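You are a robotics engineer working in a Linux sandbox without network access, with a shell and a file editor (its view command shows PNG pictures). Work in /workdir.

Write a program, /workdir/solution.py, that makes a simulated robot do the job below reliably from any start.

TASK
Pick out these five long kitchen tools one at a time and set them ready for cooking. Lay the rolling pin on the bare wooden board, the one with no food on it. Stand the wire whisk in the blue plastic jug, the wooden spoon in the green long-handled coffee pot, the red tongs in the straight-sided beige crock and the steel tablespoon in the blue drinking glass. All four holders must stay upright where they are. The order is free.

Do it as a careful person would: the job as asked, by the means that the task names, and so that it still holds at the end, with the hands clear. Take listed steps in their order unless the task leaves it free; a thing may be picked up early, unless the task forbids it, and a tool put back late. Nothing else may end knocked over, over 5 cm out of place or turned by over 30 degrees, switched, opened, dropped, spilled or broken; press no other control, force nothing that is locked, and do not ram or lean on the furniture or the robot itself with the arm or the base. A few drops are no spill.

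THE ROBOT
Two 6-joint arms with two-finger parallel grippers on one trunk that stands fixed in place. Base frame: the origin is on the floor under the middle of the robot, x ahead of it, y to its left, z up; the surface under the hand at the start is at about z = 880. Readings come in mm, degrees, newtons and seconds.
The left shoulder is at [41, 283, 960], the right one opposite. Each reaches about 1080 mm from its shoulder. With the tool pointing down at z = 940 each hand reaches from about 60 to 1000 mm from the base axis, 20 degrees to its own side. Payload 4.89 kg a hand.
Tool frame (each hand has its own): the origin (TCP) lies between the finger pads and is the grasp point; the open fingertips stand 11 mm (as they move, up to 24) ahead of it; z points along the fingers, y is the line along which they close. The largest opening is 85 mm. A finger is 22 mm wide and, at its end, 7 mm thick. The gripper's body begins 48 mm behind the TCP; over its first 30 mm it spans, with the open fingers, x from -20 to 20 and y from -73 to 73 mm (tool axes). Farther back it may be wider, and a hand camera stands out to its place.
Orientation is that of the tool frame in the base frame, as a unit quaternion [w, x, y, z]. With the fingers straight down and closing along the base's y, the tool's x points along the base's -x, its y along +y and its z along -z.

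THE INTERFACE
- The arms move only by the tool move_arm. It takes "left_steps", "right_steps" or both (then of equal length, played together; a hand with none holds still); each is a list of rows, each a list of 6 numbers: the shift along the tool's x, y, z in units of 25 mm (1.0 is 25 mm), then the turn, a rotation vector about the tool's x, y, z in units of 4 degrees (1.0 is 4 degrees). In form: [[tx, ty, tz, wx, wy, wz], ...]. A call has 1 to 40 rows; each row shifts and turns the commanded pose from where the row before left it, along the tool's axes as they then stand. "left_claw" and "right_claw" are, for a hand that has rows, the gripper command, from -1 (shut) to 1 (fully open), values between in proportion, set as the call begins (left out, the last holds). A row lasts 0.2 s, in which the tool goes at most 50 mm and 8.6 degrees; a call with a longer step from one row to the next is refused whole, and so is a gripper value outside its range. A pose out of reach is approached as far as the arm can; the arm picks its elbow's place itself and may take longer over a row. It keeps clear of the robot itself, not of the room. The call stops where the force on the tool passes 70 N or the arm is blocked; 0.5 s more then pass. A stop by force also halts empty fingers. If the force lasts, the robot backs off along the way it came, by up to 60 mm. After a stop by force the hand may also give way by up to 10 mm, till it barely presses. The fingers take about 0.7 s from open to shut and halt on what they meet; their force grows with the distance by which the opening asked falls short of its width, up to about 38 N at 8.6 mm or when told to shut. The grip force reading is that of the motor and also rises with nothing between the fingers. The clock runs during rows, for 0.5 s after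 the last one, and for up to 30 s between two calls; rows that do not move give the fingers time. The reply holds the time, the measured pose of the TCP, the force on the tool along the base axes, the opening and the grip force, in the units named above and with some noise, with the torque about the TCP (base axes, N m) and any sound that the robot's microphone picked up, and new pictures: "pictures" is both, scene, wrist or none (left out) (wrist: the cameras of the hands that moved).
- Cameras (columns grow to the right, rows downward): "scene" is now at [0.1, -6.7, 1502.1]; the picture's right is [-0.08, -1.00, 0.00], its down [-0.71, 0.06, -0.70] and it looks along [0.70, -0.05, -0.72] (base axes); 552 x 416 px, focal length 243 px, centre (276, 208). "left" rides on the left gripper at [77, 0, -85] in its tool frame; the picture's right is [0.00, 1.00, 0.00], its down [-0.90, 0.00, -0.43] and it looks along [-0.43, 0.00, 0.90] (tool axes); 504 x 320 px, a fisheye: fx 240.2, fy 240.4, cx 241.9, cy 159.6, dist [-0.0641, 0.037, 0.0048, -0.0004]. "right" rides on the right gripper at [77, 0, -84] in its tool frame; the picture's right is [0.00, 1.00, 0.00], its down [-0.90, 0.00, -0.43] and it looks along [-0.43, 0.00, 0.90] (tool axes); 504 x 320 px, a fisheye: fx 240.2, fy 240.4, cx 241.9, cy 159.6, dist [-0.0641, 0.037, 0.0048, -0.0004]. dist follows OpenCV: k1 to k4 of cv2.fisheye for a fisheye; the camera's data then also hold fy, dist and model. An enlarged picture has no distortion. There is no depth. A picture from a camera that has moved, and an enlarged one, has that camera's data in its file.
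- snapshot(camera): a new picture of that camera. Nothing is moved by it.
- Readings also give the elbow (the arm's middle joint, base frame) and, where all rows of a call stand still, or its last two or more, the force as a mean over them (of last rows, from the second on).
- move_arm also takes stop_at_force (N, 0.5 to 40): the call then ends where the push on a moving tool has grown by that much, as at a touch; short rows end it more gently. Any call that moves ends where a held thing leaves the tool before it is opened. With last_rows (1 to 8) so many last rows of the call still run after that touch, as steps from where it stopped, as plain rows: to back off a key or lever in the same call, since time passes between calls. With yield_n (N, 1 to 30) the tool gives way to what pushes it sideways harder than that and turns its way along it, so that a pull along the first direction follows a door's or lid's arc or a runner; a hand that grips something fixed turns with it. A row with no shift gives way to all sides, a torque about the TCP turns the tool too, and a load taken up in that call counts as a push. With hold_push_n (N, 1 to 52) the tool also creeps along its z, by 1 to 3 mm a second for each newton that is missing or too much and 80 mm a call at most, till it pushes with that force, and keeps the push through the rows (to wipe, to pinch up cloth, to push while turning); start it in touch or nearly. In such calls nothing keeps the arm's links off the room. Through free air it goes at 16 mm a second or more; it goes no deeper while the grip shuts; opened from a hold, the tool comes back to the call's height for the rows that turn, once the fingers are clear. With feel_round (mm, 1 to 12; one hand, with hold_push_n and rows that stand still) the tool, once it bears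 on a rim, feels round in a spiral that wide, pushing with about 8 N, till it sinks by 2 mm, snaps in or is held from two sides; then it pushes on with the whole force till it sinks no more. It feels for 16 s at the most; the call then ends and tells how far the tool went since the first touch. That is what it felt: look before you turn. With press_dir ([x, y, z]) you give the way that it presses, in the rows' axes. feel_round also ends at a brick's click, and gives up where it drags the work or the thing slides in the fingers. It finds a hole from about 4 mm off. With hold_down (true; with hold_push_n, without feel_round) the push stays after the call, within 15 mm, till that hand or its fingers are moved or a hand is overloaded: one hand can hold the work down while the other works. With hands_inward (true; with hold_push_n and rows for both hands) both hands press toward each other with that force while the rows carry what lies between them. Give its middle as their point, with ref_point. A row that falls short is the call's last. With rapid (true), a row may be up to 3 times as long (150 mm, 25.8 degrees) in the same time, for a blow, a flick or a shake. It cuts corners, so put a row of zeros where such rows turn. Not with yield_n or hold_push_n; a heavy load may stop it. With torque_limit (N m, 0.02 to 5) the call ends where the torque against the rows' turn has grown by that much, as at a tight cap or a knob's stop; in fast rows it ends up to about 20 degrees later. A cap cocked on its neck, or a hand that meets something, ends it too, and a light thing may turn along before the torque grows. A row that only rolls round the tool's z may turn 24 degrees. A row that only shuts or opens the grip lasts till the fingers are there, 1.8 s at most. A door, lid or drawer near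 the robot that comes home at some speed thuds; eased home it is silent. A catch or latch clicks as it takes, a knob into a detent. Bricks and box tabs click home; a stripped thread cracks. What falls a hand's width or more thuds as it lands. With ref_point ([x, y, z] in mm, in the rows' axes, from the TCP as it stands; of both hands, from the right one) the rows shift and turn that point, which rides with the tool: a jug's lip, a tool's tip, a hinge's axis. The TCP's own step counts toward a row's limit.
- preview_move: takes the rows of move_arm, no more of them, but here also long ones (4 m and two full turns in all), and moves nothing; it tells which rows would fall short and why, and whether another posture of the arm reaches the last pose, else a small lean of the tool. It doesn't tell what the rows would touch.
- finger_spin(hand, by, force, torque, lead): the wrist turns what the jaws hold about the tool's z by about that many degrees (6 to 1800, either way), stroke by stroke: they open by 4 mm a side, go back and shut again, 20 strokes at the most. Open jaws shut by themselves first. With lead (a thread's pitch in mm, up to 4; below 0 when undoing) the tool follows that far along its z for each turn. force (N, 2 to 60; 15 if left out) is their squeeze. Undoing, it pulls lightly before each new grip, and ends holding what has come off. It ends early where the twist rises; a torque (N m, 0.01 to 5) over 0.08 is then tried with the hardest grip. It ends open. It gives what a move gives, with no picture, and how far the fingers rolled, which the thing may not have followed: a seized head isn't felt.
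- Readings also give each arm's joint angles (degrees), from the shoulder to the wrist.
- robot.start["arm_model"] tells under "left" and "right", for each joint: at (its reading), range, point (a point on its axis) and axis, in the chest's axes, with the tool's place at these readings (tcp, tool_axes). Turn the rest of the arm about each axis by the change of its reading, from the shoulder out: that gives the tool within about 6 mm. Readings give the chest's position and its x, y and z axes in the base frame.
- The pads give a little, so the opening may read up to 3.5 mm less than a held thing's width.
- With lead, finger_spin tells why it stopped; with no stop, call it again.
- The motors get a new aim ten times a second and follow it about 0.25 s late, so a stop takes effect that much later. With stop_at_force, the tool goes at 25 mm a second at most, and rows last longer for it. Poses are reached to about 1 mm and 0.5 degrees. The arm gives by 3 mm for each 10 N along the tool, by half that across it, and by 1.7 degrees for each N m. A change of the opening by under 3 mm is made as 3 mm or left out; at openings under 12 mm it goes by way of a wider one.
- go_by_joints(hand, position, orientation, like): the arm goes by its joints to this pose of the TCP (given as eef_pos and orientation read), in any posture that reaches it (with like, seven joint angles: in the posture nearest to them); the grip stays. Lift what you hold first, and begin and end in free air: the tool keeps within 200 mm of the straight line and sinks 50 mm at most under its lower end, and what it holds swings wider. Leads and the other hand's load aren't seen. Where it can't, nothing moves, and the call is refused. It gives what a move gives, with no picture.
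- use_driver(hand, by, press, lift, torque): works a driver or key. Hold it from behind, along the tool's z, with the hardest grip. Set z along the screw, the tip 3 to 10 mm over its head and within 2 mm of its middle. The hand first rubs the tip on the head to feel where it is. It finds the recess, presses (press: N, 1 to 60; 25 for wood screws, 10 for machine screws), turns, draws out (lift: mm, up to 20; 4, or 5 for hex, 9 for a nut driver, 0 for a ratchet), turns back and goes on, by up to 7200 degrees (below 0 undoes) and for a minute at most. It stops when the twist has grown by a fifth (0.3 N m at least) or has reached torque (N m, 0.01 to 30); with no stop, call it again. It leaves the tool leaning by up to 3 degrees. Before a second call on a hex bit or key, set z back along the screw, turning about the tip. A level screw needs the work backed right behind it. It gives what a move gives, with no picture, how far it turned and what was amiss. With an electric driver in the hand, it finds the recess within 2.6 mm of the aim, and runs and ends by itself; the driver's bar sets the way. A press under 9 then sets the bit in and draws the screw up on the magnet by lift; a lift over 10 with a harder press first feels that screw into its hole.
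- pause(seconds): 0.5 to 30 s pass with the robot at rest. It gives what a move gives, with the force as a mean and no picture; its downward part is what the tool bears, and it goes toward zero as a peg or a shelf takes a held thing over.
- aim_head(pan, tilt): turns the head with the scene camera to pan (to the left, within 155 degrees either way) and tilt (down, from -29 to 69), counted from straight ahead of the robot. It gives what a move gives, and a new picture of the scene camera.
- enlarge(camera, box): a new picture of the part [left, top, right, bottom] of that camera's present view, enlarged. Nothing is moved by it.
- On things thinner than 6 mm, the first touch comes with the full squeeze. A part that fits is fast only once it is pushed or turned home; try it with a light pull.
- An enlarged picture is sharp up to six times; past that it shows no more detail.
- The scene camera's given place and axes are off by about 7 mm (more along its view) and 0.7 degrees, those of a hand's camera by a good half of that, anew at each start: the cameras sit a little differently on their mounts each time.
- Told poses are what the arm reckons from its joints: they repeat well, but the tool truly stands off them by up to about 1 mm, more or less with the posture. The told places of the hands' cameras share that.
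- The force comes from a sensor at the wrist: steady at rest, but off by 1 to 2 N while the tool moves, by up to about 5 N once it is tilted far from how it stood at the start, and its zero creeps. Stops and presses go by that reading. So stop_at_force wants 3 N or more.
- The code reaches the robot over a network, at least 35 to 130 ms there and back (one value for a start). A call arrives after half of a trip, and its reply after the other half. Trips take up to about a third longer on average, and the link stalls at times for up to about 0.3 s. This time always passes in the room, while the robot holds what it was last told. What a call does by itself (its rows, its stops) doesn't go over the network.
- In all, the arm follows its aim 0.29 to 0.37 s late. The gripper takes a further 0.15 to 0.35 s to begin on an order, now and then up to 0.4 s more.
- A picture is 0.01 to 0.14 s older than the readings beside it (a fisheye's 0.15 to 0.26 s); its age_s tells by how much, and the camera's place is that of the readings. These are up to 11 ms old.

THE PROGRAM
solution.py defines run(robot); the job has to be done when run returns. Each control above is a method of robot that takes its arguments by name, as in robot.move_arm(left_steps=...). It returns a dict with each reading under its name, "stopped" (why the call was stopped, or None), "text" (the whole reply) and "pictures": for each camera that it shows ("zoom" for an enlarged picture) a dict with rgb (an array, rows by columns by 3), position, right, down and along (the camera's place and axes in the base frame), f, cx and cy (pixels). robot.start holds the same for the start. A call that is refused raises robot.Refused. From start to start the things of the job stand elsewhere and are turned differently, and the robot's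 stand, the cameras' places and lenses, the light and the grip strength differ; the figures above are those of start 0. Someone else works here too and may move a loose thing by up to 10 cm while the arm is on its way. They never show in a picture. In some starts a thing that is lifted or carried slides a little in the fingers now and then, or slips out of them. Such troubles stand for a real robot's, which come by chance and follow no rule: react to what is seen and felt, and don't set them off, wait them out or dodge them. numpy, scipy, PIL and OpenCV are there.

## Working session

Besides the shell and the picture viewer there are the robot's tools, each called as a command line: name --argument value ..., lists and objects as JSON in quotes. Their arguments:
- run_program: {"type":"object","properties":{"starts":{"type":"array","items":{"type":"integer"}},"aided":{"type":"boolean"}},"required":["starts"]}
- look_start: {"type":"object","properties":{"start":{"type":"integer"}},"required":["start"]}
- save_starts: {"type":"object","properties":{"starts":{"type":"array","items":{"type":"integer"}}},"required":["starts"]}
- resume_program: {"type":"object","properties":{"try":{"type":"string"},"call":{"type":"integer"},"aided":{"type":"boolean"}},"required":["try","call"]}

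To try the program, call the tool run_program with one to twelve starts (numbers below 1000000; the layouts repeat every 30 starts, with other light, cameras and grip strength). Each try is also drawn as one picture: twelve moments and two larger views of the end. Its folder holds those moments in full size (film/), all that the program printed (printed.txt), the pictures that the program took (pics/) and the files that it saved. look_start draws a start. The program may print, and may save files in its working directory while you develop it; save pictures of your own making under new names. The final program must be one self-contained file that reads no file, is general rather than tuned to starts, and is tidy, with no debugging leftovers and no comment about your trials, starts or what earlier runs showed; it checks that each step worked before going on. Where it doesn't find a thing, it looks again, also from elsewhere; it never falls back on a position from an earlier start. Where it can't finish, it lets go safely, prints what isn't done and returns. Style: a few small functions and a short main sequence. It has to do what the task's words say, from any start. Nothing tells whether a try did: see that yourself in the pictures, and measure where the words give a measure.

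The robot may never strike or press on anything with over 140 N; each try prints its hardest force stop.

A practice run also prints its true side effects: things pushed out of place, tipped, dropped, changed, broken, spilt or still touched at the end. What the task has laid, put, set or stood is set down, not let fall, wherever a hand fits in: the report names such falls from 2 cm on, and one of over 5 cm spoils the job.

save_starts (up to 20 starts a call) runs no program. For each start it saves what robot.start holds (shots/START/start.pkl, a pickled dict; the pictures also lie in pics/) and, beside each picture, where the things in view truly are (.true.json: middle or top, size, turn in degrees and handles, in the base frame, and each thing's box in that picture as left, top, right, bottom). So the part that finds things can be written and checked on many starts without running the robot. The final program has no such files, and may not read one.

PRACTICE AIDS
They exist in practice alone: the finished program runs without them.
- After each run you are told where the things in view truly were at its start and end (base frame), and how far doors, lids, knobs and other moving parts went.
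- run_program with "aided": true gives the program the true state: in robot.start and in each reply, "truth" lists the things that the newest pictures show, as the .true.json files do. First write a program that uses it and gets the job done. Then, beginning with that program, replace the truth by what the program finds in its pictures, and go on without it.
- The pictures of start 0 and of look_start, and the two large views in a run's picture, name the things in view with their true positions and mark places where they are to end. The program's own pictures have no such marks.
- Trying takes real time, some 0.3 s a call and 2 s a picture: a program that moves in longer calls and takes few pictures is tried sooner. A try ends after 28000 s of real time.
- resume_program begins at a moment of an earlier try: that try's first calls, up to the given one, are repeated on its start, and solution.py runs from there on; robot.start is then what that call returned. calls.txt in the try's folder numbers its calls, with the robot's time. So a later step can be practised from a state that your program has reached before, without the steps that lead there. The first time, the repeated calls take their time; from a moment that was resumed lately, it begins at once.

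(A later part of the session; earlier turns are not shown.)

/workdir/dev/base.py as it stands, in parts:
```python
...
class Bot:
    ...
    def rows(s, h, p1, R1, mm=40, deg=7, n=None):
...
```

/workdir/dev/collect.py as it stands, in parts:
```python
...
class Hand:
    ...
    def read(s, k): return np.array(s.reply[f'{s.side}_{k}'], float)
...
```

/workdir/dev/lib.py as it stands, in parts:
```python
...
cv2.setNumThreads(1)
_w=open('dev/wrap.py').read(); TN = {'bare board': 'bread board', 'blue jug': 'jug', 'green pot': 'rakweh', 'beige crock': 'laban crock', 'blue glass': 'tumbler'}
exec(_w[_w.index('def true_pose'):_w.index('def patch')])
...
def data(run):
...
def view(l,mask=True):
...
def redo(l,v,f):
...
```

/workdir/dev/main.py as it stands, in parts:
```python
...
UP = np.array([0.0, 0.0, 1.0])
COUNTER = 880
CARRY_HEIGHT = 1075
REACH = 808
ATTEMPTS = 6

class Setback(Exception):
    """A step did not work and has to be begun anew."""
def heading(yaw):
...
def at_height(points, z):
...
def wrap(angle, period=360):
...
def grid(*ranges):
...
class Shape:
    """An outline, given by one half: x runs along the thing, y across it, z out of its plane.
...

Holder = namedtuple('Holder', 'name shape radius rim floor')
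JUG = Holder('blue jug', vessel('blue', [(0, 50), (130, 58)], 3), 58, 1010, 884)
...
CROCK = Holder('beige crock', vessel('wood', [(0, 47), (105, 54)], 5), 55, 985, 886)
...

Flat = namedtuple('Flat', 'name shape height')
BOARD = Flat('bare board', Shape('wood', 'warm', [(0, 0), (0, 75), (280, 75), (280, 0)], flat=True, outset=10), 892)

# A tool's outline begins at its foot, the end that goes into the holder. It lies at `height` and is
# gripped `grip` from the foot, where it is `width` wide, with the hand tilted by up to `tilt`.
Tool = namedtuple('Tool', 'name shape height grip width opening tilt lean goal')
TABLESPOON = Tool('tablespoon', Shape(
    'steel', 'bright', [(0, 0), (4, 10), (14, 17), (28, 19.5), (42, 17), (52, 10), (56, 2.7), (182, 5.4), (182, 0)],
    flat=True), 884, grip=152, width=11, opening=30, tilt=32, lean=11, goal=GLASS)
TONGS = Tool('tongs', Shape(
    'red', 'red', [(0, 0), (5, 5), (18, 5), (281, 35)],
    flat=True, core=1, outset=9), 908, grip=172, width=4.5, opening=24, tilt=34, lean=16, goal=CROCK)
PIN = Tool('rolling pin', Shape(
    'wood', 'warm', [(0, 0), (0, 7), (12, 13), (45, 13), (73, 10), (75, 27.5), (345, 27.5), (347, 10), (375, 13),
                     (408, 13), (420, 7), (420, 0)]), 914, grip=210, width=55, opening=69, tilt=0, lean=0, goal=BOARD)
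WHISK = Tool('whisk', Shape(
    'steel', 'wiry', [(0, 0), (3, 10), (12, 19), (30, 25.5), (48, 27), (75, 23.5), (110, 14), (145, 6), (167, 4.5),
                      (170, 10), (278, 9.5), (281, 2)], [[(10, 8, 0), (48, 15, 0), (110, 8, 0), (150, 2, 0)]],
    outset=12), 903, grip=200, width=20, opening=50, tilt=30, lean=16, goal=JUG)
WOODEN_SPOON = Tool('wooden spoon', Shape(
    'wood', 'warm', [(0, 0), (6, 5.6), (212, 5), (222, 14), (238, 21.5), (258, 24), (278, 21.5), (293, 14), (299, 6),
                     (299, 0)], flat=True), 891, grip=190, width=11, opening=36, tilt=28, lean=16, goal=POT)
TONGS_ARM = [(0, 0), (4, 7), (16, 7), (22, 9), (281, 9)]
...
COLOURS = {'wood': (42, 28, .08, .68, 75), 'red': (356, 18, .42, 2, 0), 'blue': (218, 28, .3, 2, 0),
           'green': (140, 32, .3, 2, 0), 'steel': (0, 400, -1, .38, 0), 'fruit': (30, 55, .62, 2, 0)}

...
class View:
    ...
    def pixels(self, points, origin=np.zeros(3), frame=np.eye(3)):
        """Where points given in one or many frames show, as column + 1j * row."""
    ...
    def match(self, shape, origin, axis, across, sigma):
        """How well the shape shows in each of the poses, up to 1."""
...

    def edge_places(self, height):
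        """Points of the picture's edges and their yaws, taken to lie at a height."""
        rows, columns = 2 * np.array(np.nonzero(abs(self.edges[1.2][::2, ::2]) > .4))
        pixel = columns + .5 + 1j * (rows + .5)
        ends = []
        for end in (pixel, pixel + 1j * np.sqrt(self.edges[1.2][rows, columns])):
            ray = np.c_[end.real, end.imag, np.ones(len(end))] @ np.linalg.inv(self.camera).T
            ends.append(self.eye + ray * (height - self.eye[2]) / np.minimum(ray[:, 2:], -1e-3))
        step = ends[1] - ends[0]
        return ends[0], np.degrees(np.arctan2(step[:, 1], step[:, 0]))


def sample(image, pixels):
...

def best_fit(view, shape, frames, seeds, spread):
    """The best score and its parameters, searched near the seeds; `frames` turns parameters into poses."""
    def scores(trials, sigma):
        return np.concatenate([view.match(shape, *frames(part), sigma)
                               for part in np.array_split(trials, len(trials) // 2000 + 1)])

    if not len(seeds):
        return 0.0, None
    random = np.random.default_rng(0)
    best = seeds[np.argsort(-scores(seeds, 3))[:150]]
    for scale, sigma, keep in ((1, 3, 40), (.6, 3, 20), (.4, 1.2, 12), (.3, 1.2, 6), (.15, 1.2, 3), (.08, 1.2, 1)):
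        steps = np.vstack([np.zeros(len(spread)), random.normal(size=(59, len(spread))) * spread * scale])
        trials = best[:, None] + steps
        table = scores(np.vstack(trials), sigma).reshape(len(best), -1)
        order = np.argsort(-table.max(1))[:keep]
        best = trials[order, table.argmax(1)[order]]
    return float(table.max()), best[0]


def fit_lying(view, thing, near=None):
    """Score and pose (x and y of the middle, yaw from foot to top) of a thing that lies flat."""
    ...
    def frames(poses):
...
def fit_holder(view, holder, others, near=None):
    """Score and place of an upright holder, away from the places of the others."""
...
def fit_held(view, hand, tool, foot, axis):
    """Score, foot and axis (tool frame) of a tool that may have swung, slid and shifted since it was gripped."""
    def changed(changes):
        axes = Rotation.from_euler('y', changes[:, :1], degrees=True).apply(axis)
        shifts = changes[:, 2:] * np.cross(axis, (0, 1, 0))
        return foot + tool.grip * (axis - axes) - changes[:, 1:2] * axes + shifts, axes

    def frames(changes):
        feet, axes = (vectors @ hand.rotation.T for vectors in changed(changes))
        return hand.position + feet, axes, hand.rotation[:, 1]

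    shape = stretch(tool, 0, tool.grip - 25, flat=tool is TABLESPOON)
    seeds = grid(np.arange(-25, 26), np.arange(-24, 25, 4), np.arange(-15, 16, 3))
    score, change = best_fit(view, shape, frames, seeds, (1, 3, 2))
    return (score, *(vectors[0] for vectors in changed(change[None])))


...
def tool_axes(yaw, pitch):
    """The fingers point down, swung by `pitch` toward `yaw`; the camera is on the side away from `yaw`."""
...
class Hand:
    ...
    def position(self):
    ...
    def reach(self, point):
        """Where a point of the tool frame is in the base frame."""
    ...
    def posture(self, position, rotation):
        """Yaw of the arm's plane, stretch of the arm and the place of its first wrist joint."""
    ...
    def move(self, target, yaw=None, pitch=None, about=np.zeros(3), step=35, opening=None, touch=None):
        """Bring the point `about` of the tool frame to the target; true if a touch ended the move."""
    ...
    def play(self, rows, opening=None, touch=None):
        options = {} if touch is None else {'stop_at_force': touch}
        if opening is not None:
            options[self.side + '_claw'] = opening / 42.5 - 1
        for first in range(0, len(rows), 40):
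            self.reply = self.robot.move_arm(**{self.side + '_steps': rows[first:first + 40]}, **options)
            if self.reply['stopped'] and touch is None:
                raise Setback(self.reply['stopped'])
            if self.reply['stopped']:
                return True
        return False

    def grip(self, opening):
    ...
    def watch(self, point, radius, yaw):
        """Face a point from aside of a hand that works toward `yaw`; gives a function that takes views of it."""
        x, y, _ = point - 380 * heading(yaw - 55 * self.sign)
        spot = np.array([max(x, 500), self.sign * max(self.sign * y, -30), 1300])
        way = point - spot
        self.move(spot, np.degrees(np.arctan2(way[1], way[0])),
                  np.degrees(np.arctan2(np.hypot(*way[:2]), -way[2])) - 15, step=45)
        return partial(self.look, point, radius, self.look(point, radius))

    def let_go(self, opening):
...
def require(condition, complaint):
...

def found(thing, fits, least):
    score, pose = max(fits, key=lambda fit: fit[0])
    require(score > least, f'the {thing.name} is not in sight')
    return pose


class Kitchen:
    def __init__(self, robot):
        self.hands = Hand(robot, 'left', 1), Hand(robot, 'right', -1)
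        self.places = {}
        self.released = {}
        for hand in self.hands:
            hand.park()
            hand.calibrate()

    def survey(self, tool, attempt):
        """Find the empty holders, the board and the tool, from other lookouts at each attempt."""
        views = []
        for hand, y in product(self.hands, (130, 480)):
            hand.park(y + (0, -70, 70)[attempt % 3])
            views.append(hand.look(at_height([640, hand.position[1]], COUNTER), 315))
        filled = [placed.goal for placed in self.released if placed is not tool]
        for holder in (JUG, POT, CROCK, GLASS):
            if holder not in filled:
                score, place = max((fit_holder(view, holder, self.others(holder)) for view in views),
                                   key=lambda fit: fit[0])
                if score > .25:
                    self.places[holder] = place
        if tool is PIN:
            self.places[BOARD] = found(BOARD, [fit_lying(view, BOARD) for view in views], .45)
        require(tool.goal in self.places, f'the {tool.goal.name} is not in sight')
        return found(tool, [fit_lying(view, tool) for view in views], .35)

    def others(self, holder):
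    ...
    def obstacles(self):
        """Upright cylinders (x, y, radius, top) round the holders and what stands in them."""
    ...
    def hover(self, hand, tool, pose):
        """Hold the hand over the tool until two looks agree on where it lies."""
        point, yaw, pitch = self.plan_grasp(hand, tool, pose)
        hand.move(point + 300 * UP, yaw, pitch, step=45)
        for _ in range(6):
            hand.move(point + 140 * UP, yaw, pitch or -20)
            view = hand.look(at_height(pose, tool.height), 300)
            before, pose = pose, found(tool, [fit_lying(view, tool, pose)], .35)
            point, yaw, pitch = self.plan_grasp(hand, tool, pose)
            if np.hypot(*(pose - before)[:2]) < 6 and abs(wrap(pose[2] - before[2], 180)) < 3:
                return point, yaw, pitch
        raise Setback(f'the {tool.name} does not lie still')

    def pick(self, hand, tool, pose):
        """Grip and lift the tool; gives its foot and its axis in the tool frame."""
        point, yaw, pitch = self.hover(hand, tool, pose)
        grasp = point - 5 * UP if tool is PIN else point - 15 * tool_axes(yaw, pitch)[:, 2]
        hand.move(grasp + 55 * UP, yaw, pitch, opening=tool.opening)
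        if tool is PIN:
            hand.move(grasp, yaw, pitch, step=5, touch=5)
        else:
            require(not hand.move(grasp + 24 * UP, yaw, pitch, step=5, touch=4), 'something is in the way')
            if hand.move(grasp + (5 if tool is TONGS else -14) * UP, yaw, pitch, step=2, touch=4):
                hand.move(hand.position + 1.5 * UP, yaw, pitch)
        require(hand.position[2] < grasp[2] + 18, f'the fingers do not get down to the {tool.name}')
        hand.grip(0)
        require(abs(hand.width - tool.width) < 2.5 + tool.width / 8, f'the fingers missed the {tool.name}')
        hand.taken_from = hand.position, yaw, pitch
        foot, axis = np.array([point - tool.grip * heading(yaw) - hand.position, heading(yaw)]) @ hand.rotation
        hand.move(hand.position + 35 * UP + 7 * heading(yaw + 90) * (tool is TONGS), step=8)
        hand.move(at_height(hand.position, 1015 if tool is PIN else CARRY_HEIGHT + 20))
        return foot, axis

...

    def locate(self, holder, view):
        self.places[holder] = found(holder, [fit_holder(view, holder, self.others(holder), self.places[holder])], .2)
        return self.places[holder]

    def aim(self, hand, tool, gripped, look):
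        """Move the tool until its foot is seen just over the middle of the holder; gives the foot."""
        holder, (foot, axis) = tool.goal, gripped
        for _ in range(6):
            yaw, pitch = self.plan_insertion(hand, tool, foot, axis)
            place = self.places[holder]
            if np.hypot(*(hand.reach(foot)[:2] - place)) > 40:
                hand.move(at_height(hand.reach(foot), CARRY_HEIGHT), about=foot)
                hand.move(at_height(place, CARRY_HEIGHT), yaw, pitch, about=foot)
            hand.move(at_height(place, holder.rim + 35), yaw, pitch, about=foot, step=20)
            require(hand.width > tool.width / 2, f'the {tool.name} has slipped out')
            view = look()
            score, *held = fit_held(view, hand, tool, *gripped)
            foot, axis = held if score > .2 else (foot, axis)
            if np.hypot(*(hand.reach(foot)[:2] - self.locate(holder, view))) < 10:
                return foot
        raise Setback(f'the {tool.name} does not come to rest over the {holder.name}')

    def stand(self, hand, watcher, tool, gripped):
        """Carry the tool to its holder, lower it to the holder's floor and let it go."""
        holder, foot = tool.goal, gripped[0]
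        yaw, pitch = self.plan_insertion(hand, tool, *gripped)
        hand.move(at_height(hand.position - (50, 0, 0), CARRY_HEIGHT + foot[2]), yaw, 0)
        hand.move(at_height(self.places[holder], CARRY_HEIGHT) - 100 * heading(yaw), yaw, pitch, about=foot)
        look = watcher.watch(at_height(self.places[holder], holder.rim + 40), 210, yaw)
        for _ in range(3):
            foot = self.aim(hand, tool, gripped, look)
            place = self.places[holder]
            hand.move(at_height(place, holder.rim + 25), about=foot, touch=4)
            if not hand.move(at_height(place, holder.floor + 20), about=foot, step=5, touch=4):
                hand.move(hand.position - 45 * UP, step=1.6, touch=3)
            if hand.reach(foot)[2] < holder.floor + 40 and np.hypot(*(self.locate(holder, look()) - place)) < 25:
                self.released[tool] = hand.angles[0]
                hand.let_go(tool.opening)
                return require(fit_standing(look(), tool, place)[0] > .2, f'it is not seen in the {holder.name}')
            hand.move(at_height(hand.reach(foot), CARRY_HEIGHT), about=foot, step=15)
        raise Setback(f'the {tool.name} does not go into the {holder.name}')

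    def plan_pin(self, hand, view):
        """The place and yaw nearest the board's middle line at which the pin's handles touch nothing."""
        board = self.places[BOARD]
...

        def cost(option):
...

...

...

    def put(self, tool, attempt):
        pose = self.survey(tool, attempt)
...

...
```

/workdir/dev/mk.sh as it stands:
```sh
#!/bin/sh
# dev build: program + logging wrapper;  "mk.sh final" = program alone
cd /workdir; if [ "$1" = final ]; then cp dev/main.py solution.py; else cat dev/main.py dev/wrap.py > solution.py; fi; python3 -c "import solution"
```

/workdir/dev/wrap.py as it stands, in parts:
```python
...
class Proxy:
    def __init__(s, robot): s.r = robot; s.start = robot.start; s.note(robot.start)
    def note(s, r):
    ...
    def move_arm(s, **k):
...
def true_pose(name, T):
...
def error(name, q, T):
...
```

View /workdir/view/a.png

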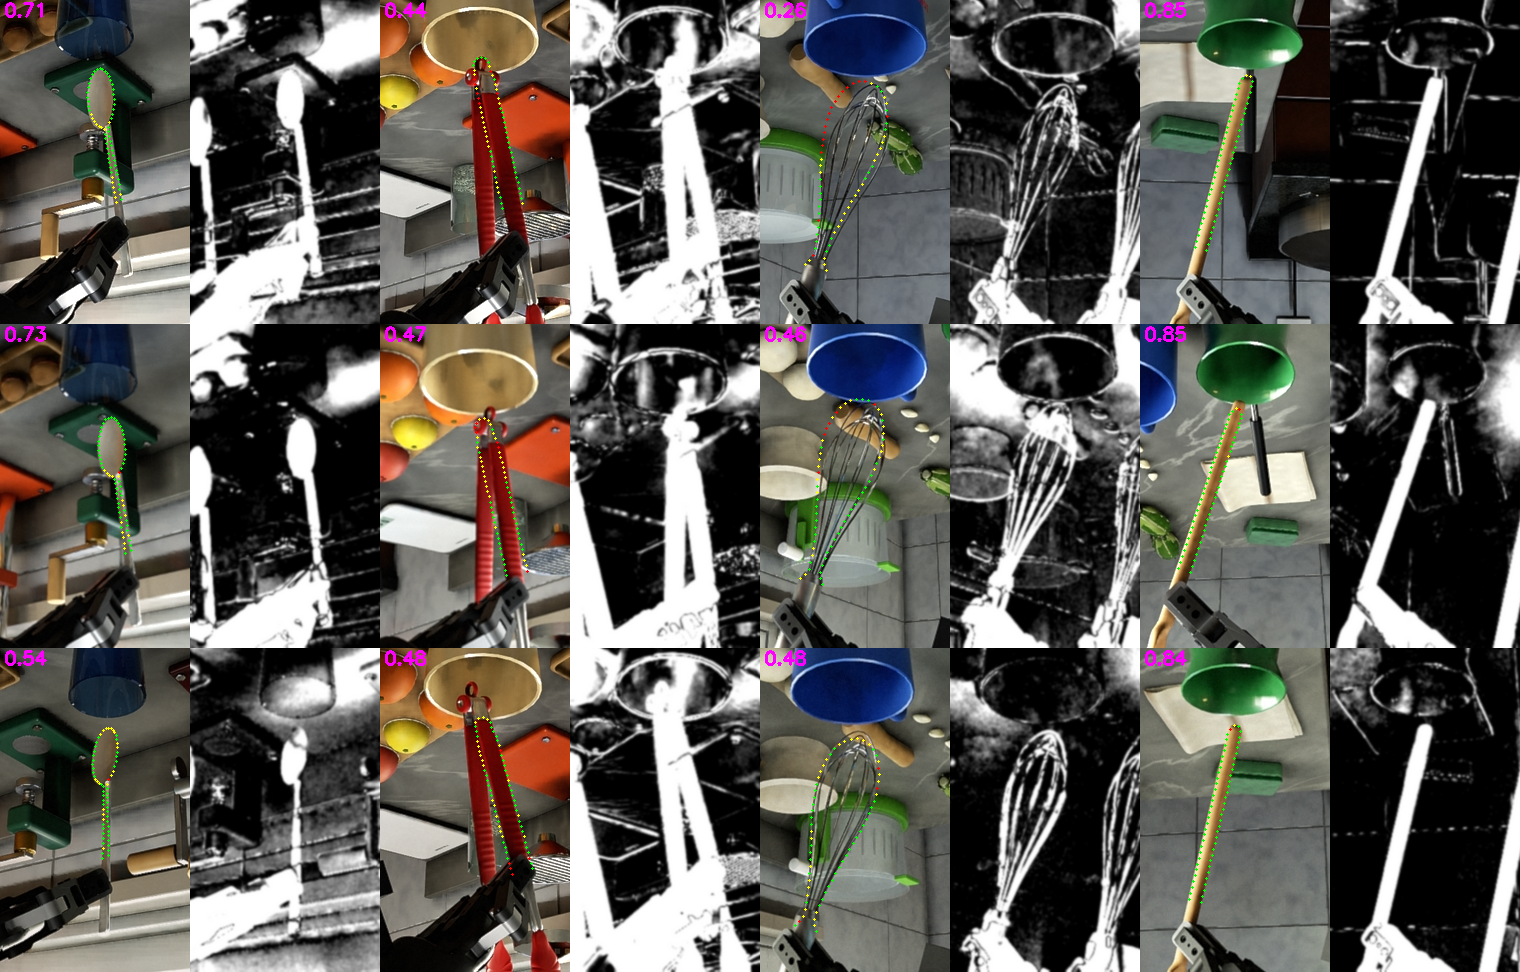

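```bash
cd /workdir; export OMP_NUM_THREADS=1; cat > dev/ed.py <<'E'
s=open('/workdir/dev/main.py').read()
def rep(a,b,n=1):
    global s
    assert s.count(a)==n,(a,s.count(a)); s=s.replace(a,b)
def between(a,b,new):
    global s
    i=s.index(a); j=s.index(b,i) if b else len(s); s=s[:i]+new+s[j:]
def save(): open('/workdir/dev/main.py','w').write(s)
E
cat > /tmp/edit.py <<'E'
exec(open('/workdir/dev/ed.py').read())
rep('''def best_fit(view, shape, frames, seeds, spread):
    """The best score and its parameters, searched near the seeds; `frames` turns parameters into poses."""
    def scores(trials, sigma):
        return np.concatenate([view.match(shape, *frames(part), sigma)
''','''def best_fit(view, shape, frames, seeds, spread, penalty=0):
    """The best score and its parameters, searched near the seeds; `frames` turns parameters into poses."""
    def scores(trials, sigma):
        return np.concatenate([view.match(shape, *frames(part), sigma) - (abs(part) * penalty).sum(1)
''')
rep("seeds, (1, 3, 2))","seeds, (1, 3, 2), penalty=(.002, .004, .001))")
rep("np.arange(-24, 25, 4), np.arange(-15, 16, 3))","np.arange(-28, 29, 4), np.arange(-15, 16, 3))")
rep("held if score > .2 else","held if score > .12 else")
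rep("'fruit': (30, 55, .62, 2, 0)","'fruit': (30, 55, .55, 2, 110)")
rep("""Flat = namedtuple('Flat', 'name shape height')
BOARD = Flat('bare board', Shape('wood', 'warm', [(0, 0), (0, 75), (280, 75), (280, 0)], flat=True, outset=10), 892)
""","""Flat = namedtuple('Flat', 'name shape height least_score')
BOARD = Flat('bare board', Shape('wood', 'warm', [(0, 0), (0, 75), (280, 75), (280, 0)], flat=True, outset=10), 892, .55)
""")
rep("'name shape height grip width","'name shape height least_score grip width")
rep("884, grip=152","884, .65, grip=152"); rep("908, grip=172","908, .3, grip=172"); rep("914, grip=210","914, .45, grip=210")
rep("903, grip=200","903, .5, grip=200"); rep("891, grip=190","891, .55, grip=190")
rep("""Holder = namedtuple('Holder', 'name shape radius rim floor')""","""Holder = namedtuple('Holder', 'name shape radius rim floor least_score', defaults=[.25])""")
rep('''def found(thing, fits, least):
    score, pose = max(fits, key=lambda fit: fit[0])
    require(score > least, f'the {thing.name} is not in sight')
    return pose
''','''def found(thing, *fits):
    score, pose = max(fits, key=lambda fit: fit[0])
    require(score > thing.least_score, f'the {thing.name} is not in sight')
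    return pose


def found_again(thing, fit):
    """Less of a match will do near where a thing has just been seen."""
    return found(thing._replace(least_score=.7 * thing.least_score), fit)
''')
rep("if score > .25:","if score > holder.least_score:")
rep("found(BOARD, [fit_lying(view, BOARD) for view in views], .45)\n","found(BOARD, *(fit_lying(view, BOARD) for view in views))\n            self.fruit = np.vstack([view.places_of('fruit', self.places[BOARD], 905) for view in views])\n")
rep("found(tool, [fit_lying(view, tool) for view in views], .35)","found(tool, *(fit_lying(view, tool) for view in views))")
rep("found(tool, [fit_lying(view, tool, pose)], .35)","found_again(tool, fit_lying(view, tool, pose))")
rep("        self.released = {}\n","        self.released = {}\n        self.fruit = np.zeros((0, 2))\n")
rep('''    def edge_places(self, height):''','''    def places_of(self, colour, near, height):
        """Where patches of a colour are, taken to lie at a height."""
        places = near[:2] + grid(np.arange(-300, 301, 5), np.arange(-300, 301, 5))
        patches = cv2.morphologyEx(self.maps[colour], cv2.MORPH_OPEN, np.ones((7, 7)))
        return places[sample(patches, self.pixels(at_height(places, height))) > .5]

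    def edge_places(self, height):''')
between("    def locate(self","    def aim(self",'''    def has_moved(self, goal, view):
        """Note anew where a holder or the board is; true if it is no longer where it was."""
        before = self.places[goal]
        fit = fit_lying(view, goal, before) if goal is BOARD else fit_holder(view, goal, self.others(goal), before)
        self.places[goal] = found_again(goal, fit)
        return np.hypot(*(self.places[goal] - before)[:2]) > 25

''')
rep("""            if np.hypot(*(hand.reach(foot)[:2] - self.locate(holder, view))) < 10:
""","""            if not self.has_moved(holder, view) and np.hypot(*(hand.reach(foot)[:2] - self.places[holder])) < 10:
""")
rep("and np.hypot(*(self.locate(holder, look()) - place)) < 25:","and not self.has_moved(holder, look()):")
between("    def plan_pin(self","    def put(self",'''    def plan_pin(self, hand):
        """The place and yaw nearest the board's middle line at which the pin's handles touch nothing."""
        board = self.places[BOARD]
        fruit = self.fruit[~lies_on(board, self.fruit, margin=-8)]
        circles = np.vstack([at_height(fruit, 0), np.array(self.obstacles())[:, :3]])
        plane = hand.posture(at_height(board, 1000), tool_axes(0, 0))[0]

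        def cost(option):
            shift, turn = option
            line = shift * heading(board[2]) + np.outer(np.linspace(-200, 200, 41), heading(board[2] + turn))
            room = np.min(np.linalg.norm((board + line)[:, None, :2] - circles[:, :2], axis=2) - circles[:, 2])
            return 5 * max(0, 26 - room) + abs(shift) + 3 * abs(turn)

        shift, turn = min(product(range(-60, 61, 10), range(-14, 15, 2)), key=cost)
        return at_height(board, PIN_CARRY_HEIGHT) + shift * heading(board[2]), plane + wrap(board[2] + turn - plane, 180)

    def lay(self, hand, watcher):
        """Carry the pin in front of the holders to the board, and set it down there."""
        target, yaw = self.plan_pin(hand)
        hand.move([480, hand.position[1], PIN_CARRY_HEIGHT], step=25)
        hand.move([480, target[1], PIN_CARRY_HEIGHT], yaw, step=25)
        look = watcher.watch(at_height(target, 930), 280, 0)
        for _ in range(4):
            target, yaw = self.plan_pin(hand)
            hand.move(target, yaw, 0, step=25)
            require(hand.width > PIN.width / 2, 'the rolling pin has slipped out')
            if self.has_moved(BOARD, look()):
                continue
            hand.move(at_height(target, 975), step=20)
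            hand.move(at_height(target, 900), step=2.5, touch=6)
            if not self.has_moved(BOARD, look()):
                hand.let_go(PIN.opening)
                pose = found_again(PIN, fit_lying(look(), PIN._replace(height=BOARD.height + PIN.width / 2), target))
                return require(lies_on(self.places[BOARD], pose, margin=15), 'it has rolled off the board')
            hand.move(target, step=15)
        raise Setback('the board does not lie still')

''')
rep('''class Kitchen:''','''def lies_on(board, places, margin):
    offsets = (places[..., :2] - board[:2]) @ heading(board[2] + np.array([0, 90]))[:, :2].T
    return (abs(offsets) < np.array(BOARD.shape.profile[2]) * (.5, 1) - margin).all(-1)


class Kitchen:''')
rep("CARRY_HEIGHT = 1075\n","CARRY_HEIGHT = 1075\nPIN_CARRY_HEIGHT = 1015\n")
rep("1015 if tool is PIN else","PIN_CARRY_HEIGHT if tool is PIN else")
rep("grasp + (5 if tool is TONGS else -14) * UP","grasp - 14 * UP")
rep("options[self.side + '_claw'] = opening / 42.5 - 1","options[self.side + '_claw'] = min(1, opening / 42.5 - 1)")
rep("""            self.reply = self.robot.move_arm(**{self.side + '_steps': rows[first:first + 40]}, **options)
""","""            try:
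                self.reply = self.robot.move_arm(**{self.side + '_steps': rows[first:first + 40]}, **options)
            except self.robot.Refused as refusal:
                raise Setback(refusal) from refusal
""")
rep("""        return partial(self.look,""","""        self.grip(85)
        return partial(self.look,""")
save()
w=open('dev/wrap.py').read()
w=w.replace("s.r = robot; s.start","s.r = robot; s.Refused = robot.Refused; s.start")
open('dev/wrap.py','w').write(w)
E
python3 /tmp/edit.py && sh dev/mk.sh && cat > /tmp/a.py <<'E'
import sys; sys.path.insert(0,'/workdir/dev')
from lib import *
for run in sorted(glob.glob('runs/016*')):
    L=data(run); print(run)
    for l in L:
        if l['kind']=='hover' and l['name']=='whisk':
            v=view(l); print(' whisk',[(h,)+(lambda s,q:(round(s,2),error('whisk',q,l['all']).round(0).tolist()))(*fit_lying(v,WHISK._replace(height=h),l['fits'][0]['q'])) for h in (899,903,908,912)])
        if l['kind']=='aim' and l['name']=='tongs':
            v=view(l); f=l['fits'][0]; s,ft,a=redo(l,v,f); print(' tongs',round(s,2),(ft-f['args'][1]).round(0),round(float(f['e'][0]+(f['q'][0]-ft)@a)))
    ls=[l for l in L if l['kind']=='survey' and l['name']=='rolling pin'][:4]; T=ls[-1]['all']; b=true_pose('bare board',T)
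    k=Kitchen.__new__(Kitchen); k.released={}; k.places={BOARD:b,CROCK:true_pose('beige crock',T)}; k.fruit=np.vstack([view(l).places_of('fruit',b,905) for l in ls])
    h=Hand.__new__(Hand); h.sign=-1; t,y=k.plan_pin(h); print(' pin',len(k.fruit),(t-b)[:2].round(0),round(wrap(y-b[2],180)))
E
python3 /tmp/a.py
```

```text
runs/016_start108
 tongs 0.35 [-1.  0.  2.] 107
 tongs 0.39 [ 2. -0. -3.] 106
 tongs 0.38 [-3. -0.  1.] 104
 tongs 0.42 [ 2.  0. -2.] 106
 tongs 0.41 [2. 0. 3.] 110
 whisk [(899, 0.71, [-14.0, 2.0, 0.0]), (903, 0.72, [-11.0, 2.0, 0.0]), (908, 0.74, [-9.0, 2.0, 1.0]), (912, 0.74, [-7.0, 2.0, 0.0])]
 whisk [(899, 0.72, [-14.0, 2.0, -0.0]), (903, 0.73, [-12.0, 2.0, 0.0]), (908, 0.74, [-9.0, 2.0, -0.0]), (912, 0.73, [-7.0, 2.0, -0.0])]
 whisk [(899, 0.72, [-12.0, 2.0, -1.0]), (903, 0.72, [-11.0, 2.0, -0.0]), (908, 0.73, [-8.0, 2.0, -0.0]), (912, 0.72, [-7.0, 2.0, -0.0])]
 whisk [(899, 0.73, [-6.0, 2.0, -0.0]), (903, 0.74, [-10.0, 2.0, -1.0]), (908, 0.74, [-8.0, 2.0, -0.0]), (912, 0.74, [-5.0, 2.0, -0.0])]
 pin 1873 [0. 0.] 0
runs/016_start114
 tongs 0.46 [  7.  -0. -14.] 109
 tongs 0.44 [  7.  -0. -15.] 109
 whisk [(899, 0.69, [-6.0, 2.0, 0.0]), (903, 0.7, [-6.0, 1.0, 0.0]), (908, 0.7, [-7.0, 2.0, -0.0]), (912, 0.71, [-4.0, 1.0, 0.0])]
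 pin 1791 [0. 0.] 0
runs/016_start91
 tongs 0.37 [  7.  -0. -12.] 109
 tongs 0.4 [ 2.  0. -5.] 109
 whisk [(899, 0.74, [-10.0, 4.0, -1.0]), (903, 0.75, [-9.0, 4.0, -1.0]), (908, 0.75, [-10.0, 3.0, -1.0]), (912, 0.74, [-7.0, 3.0, -1.0])]
 whisk [(899, 0.73, [-8.0, 3.0, -1.0]), (903, 0.73, [-8.0, 3.0, -1.0]), (908, 0.74, [-11.0, 3.0, -1.0]), (912, 0.72, [-7.0, 3.0, -1.0])]
 pin 1843 [0. 0.] 12
runs/016_start92
 tongs 0.29 [ 5. -0. -4.] 115
 tongs 0.43 [ 5.  0. -9.] 112
 whisk [(899, 0.73, [-6.0, 2.0, -0.0]), (903, 0.72, [-6.0, 2.0, -0.0]), (908, 0.72, [-3.0, 2.0, 0.0]), (912, 0.72, [-4.0, 2.0, 0.0])]
 pin 1780 [0. 0.] 0
```

```bash
cd /workdir; sed -i 's/903, .5, grip=200/903, .5, grip=205/' dev/main.py; sh dev/mk.sh
```

```text
(no output)
```

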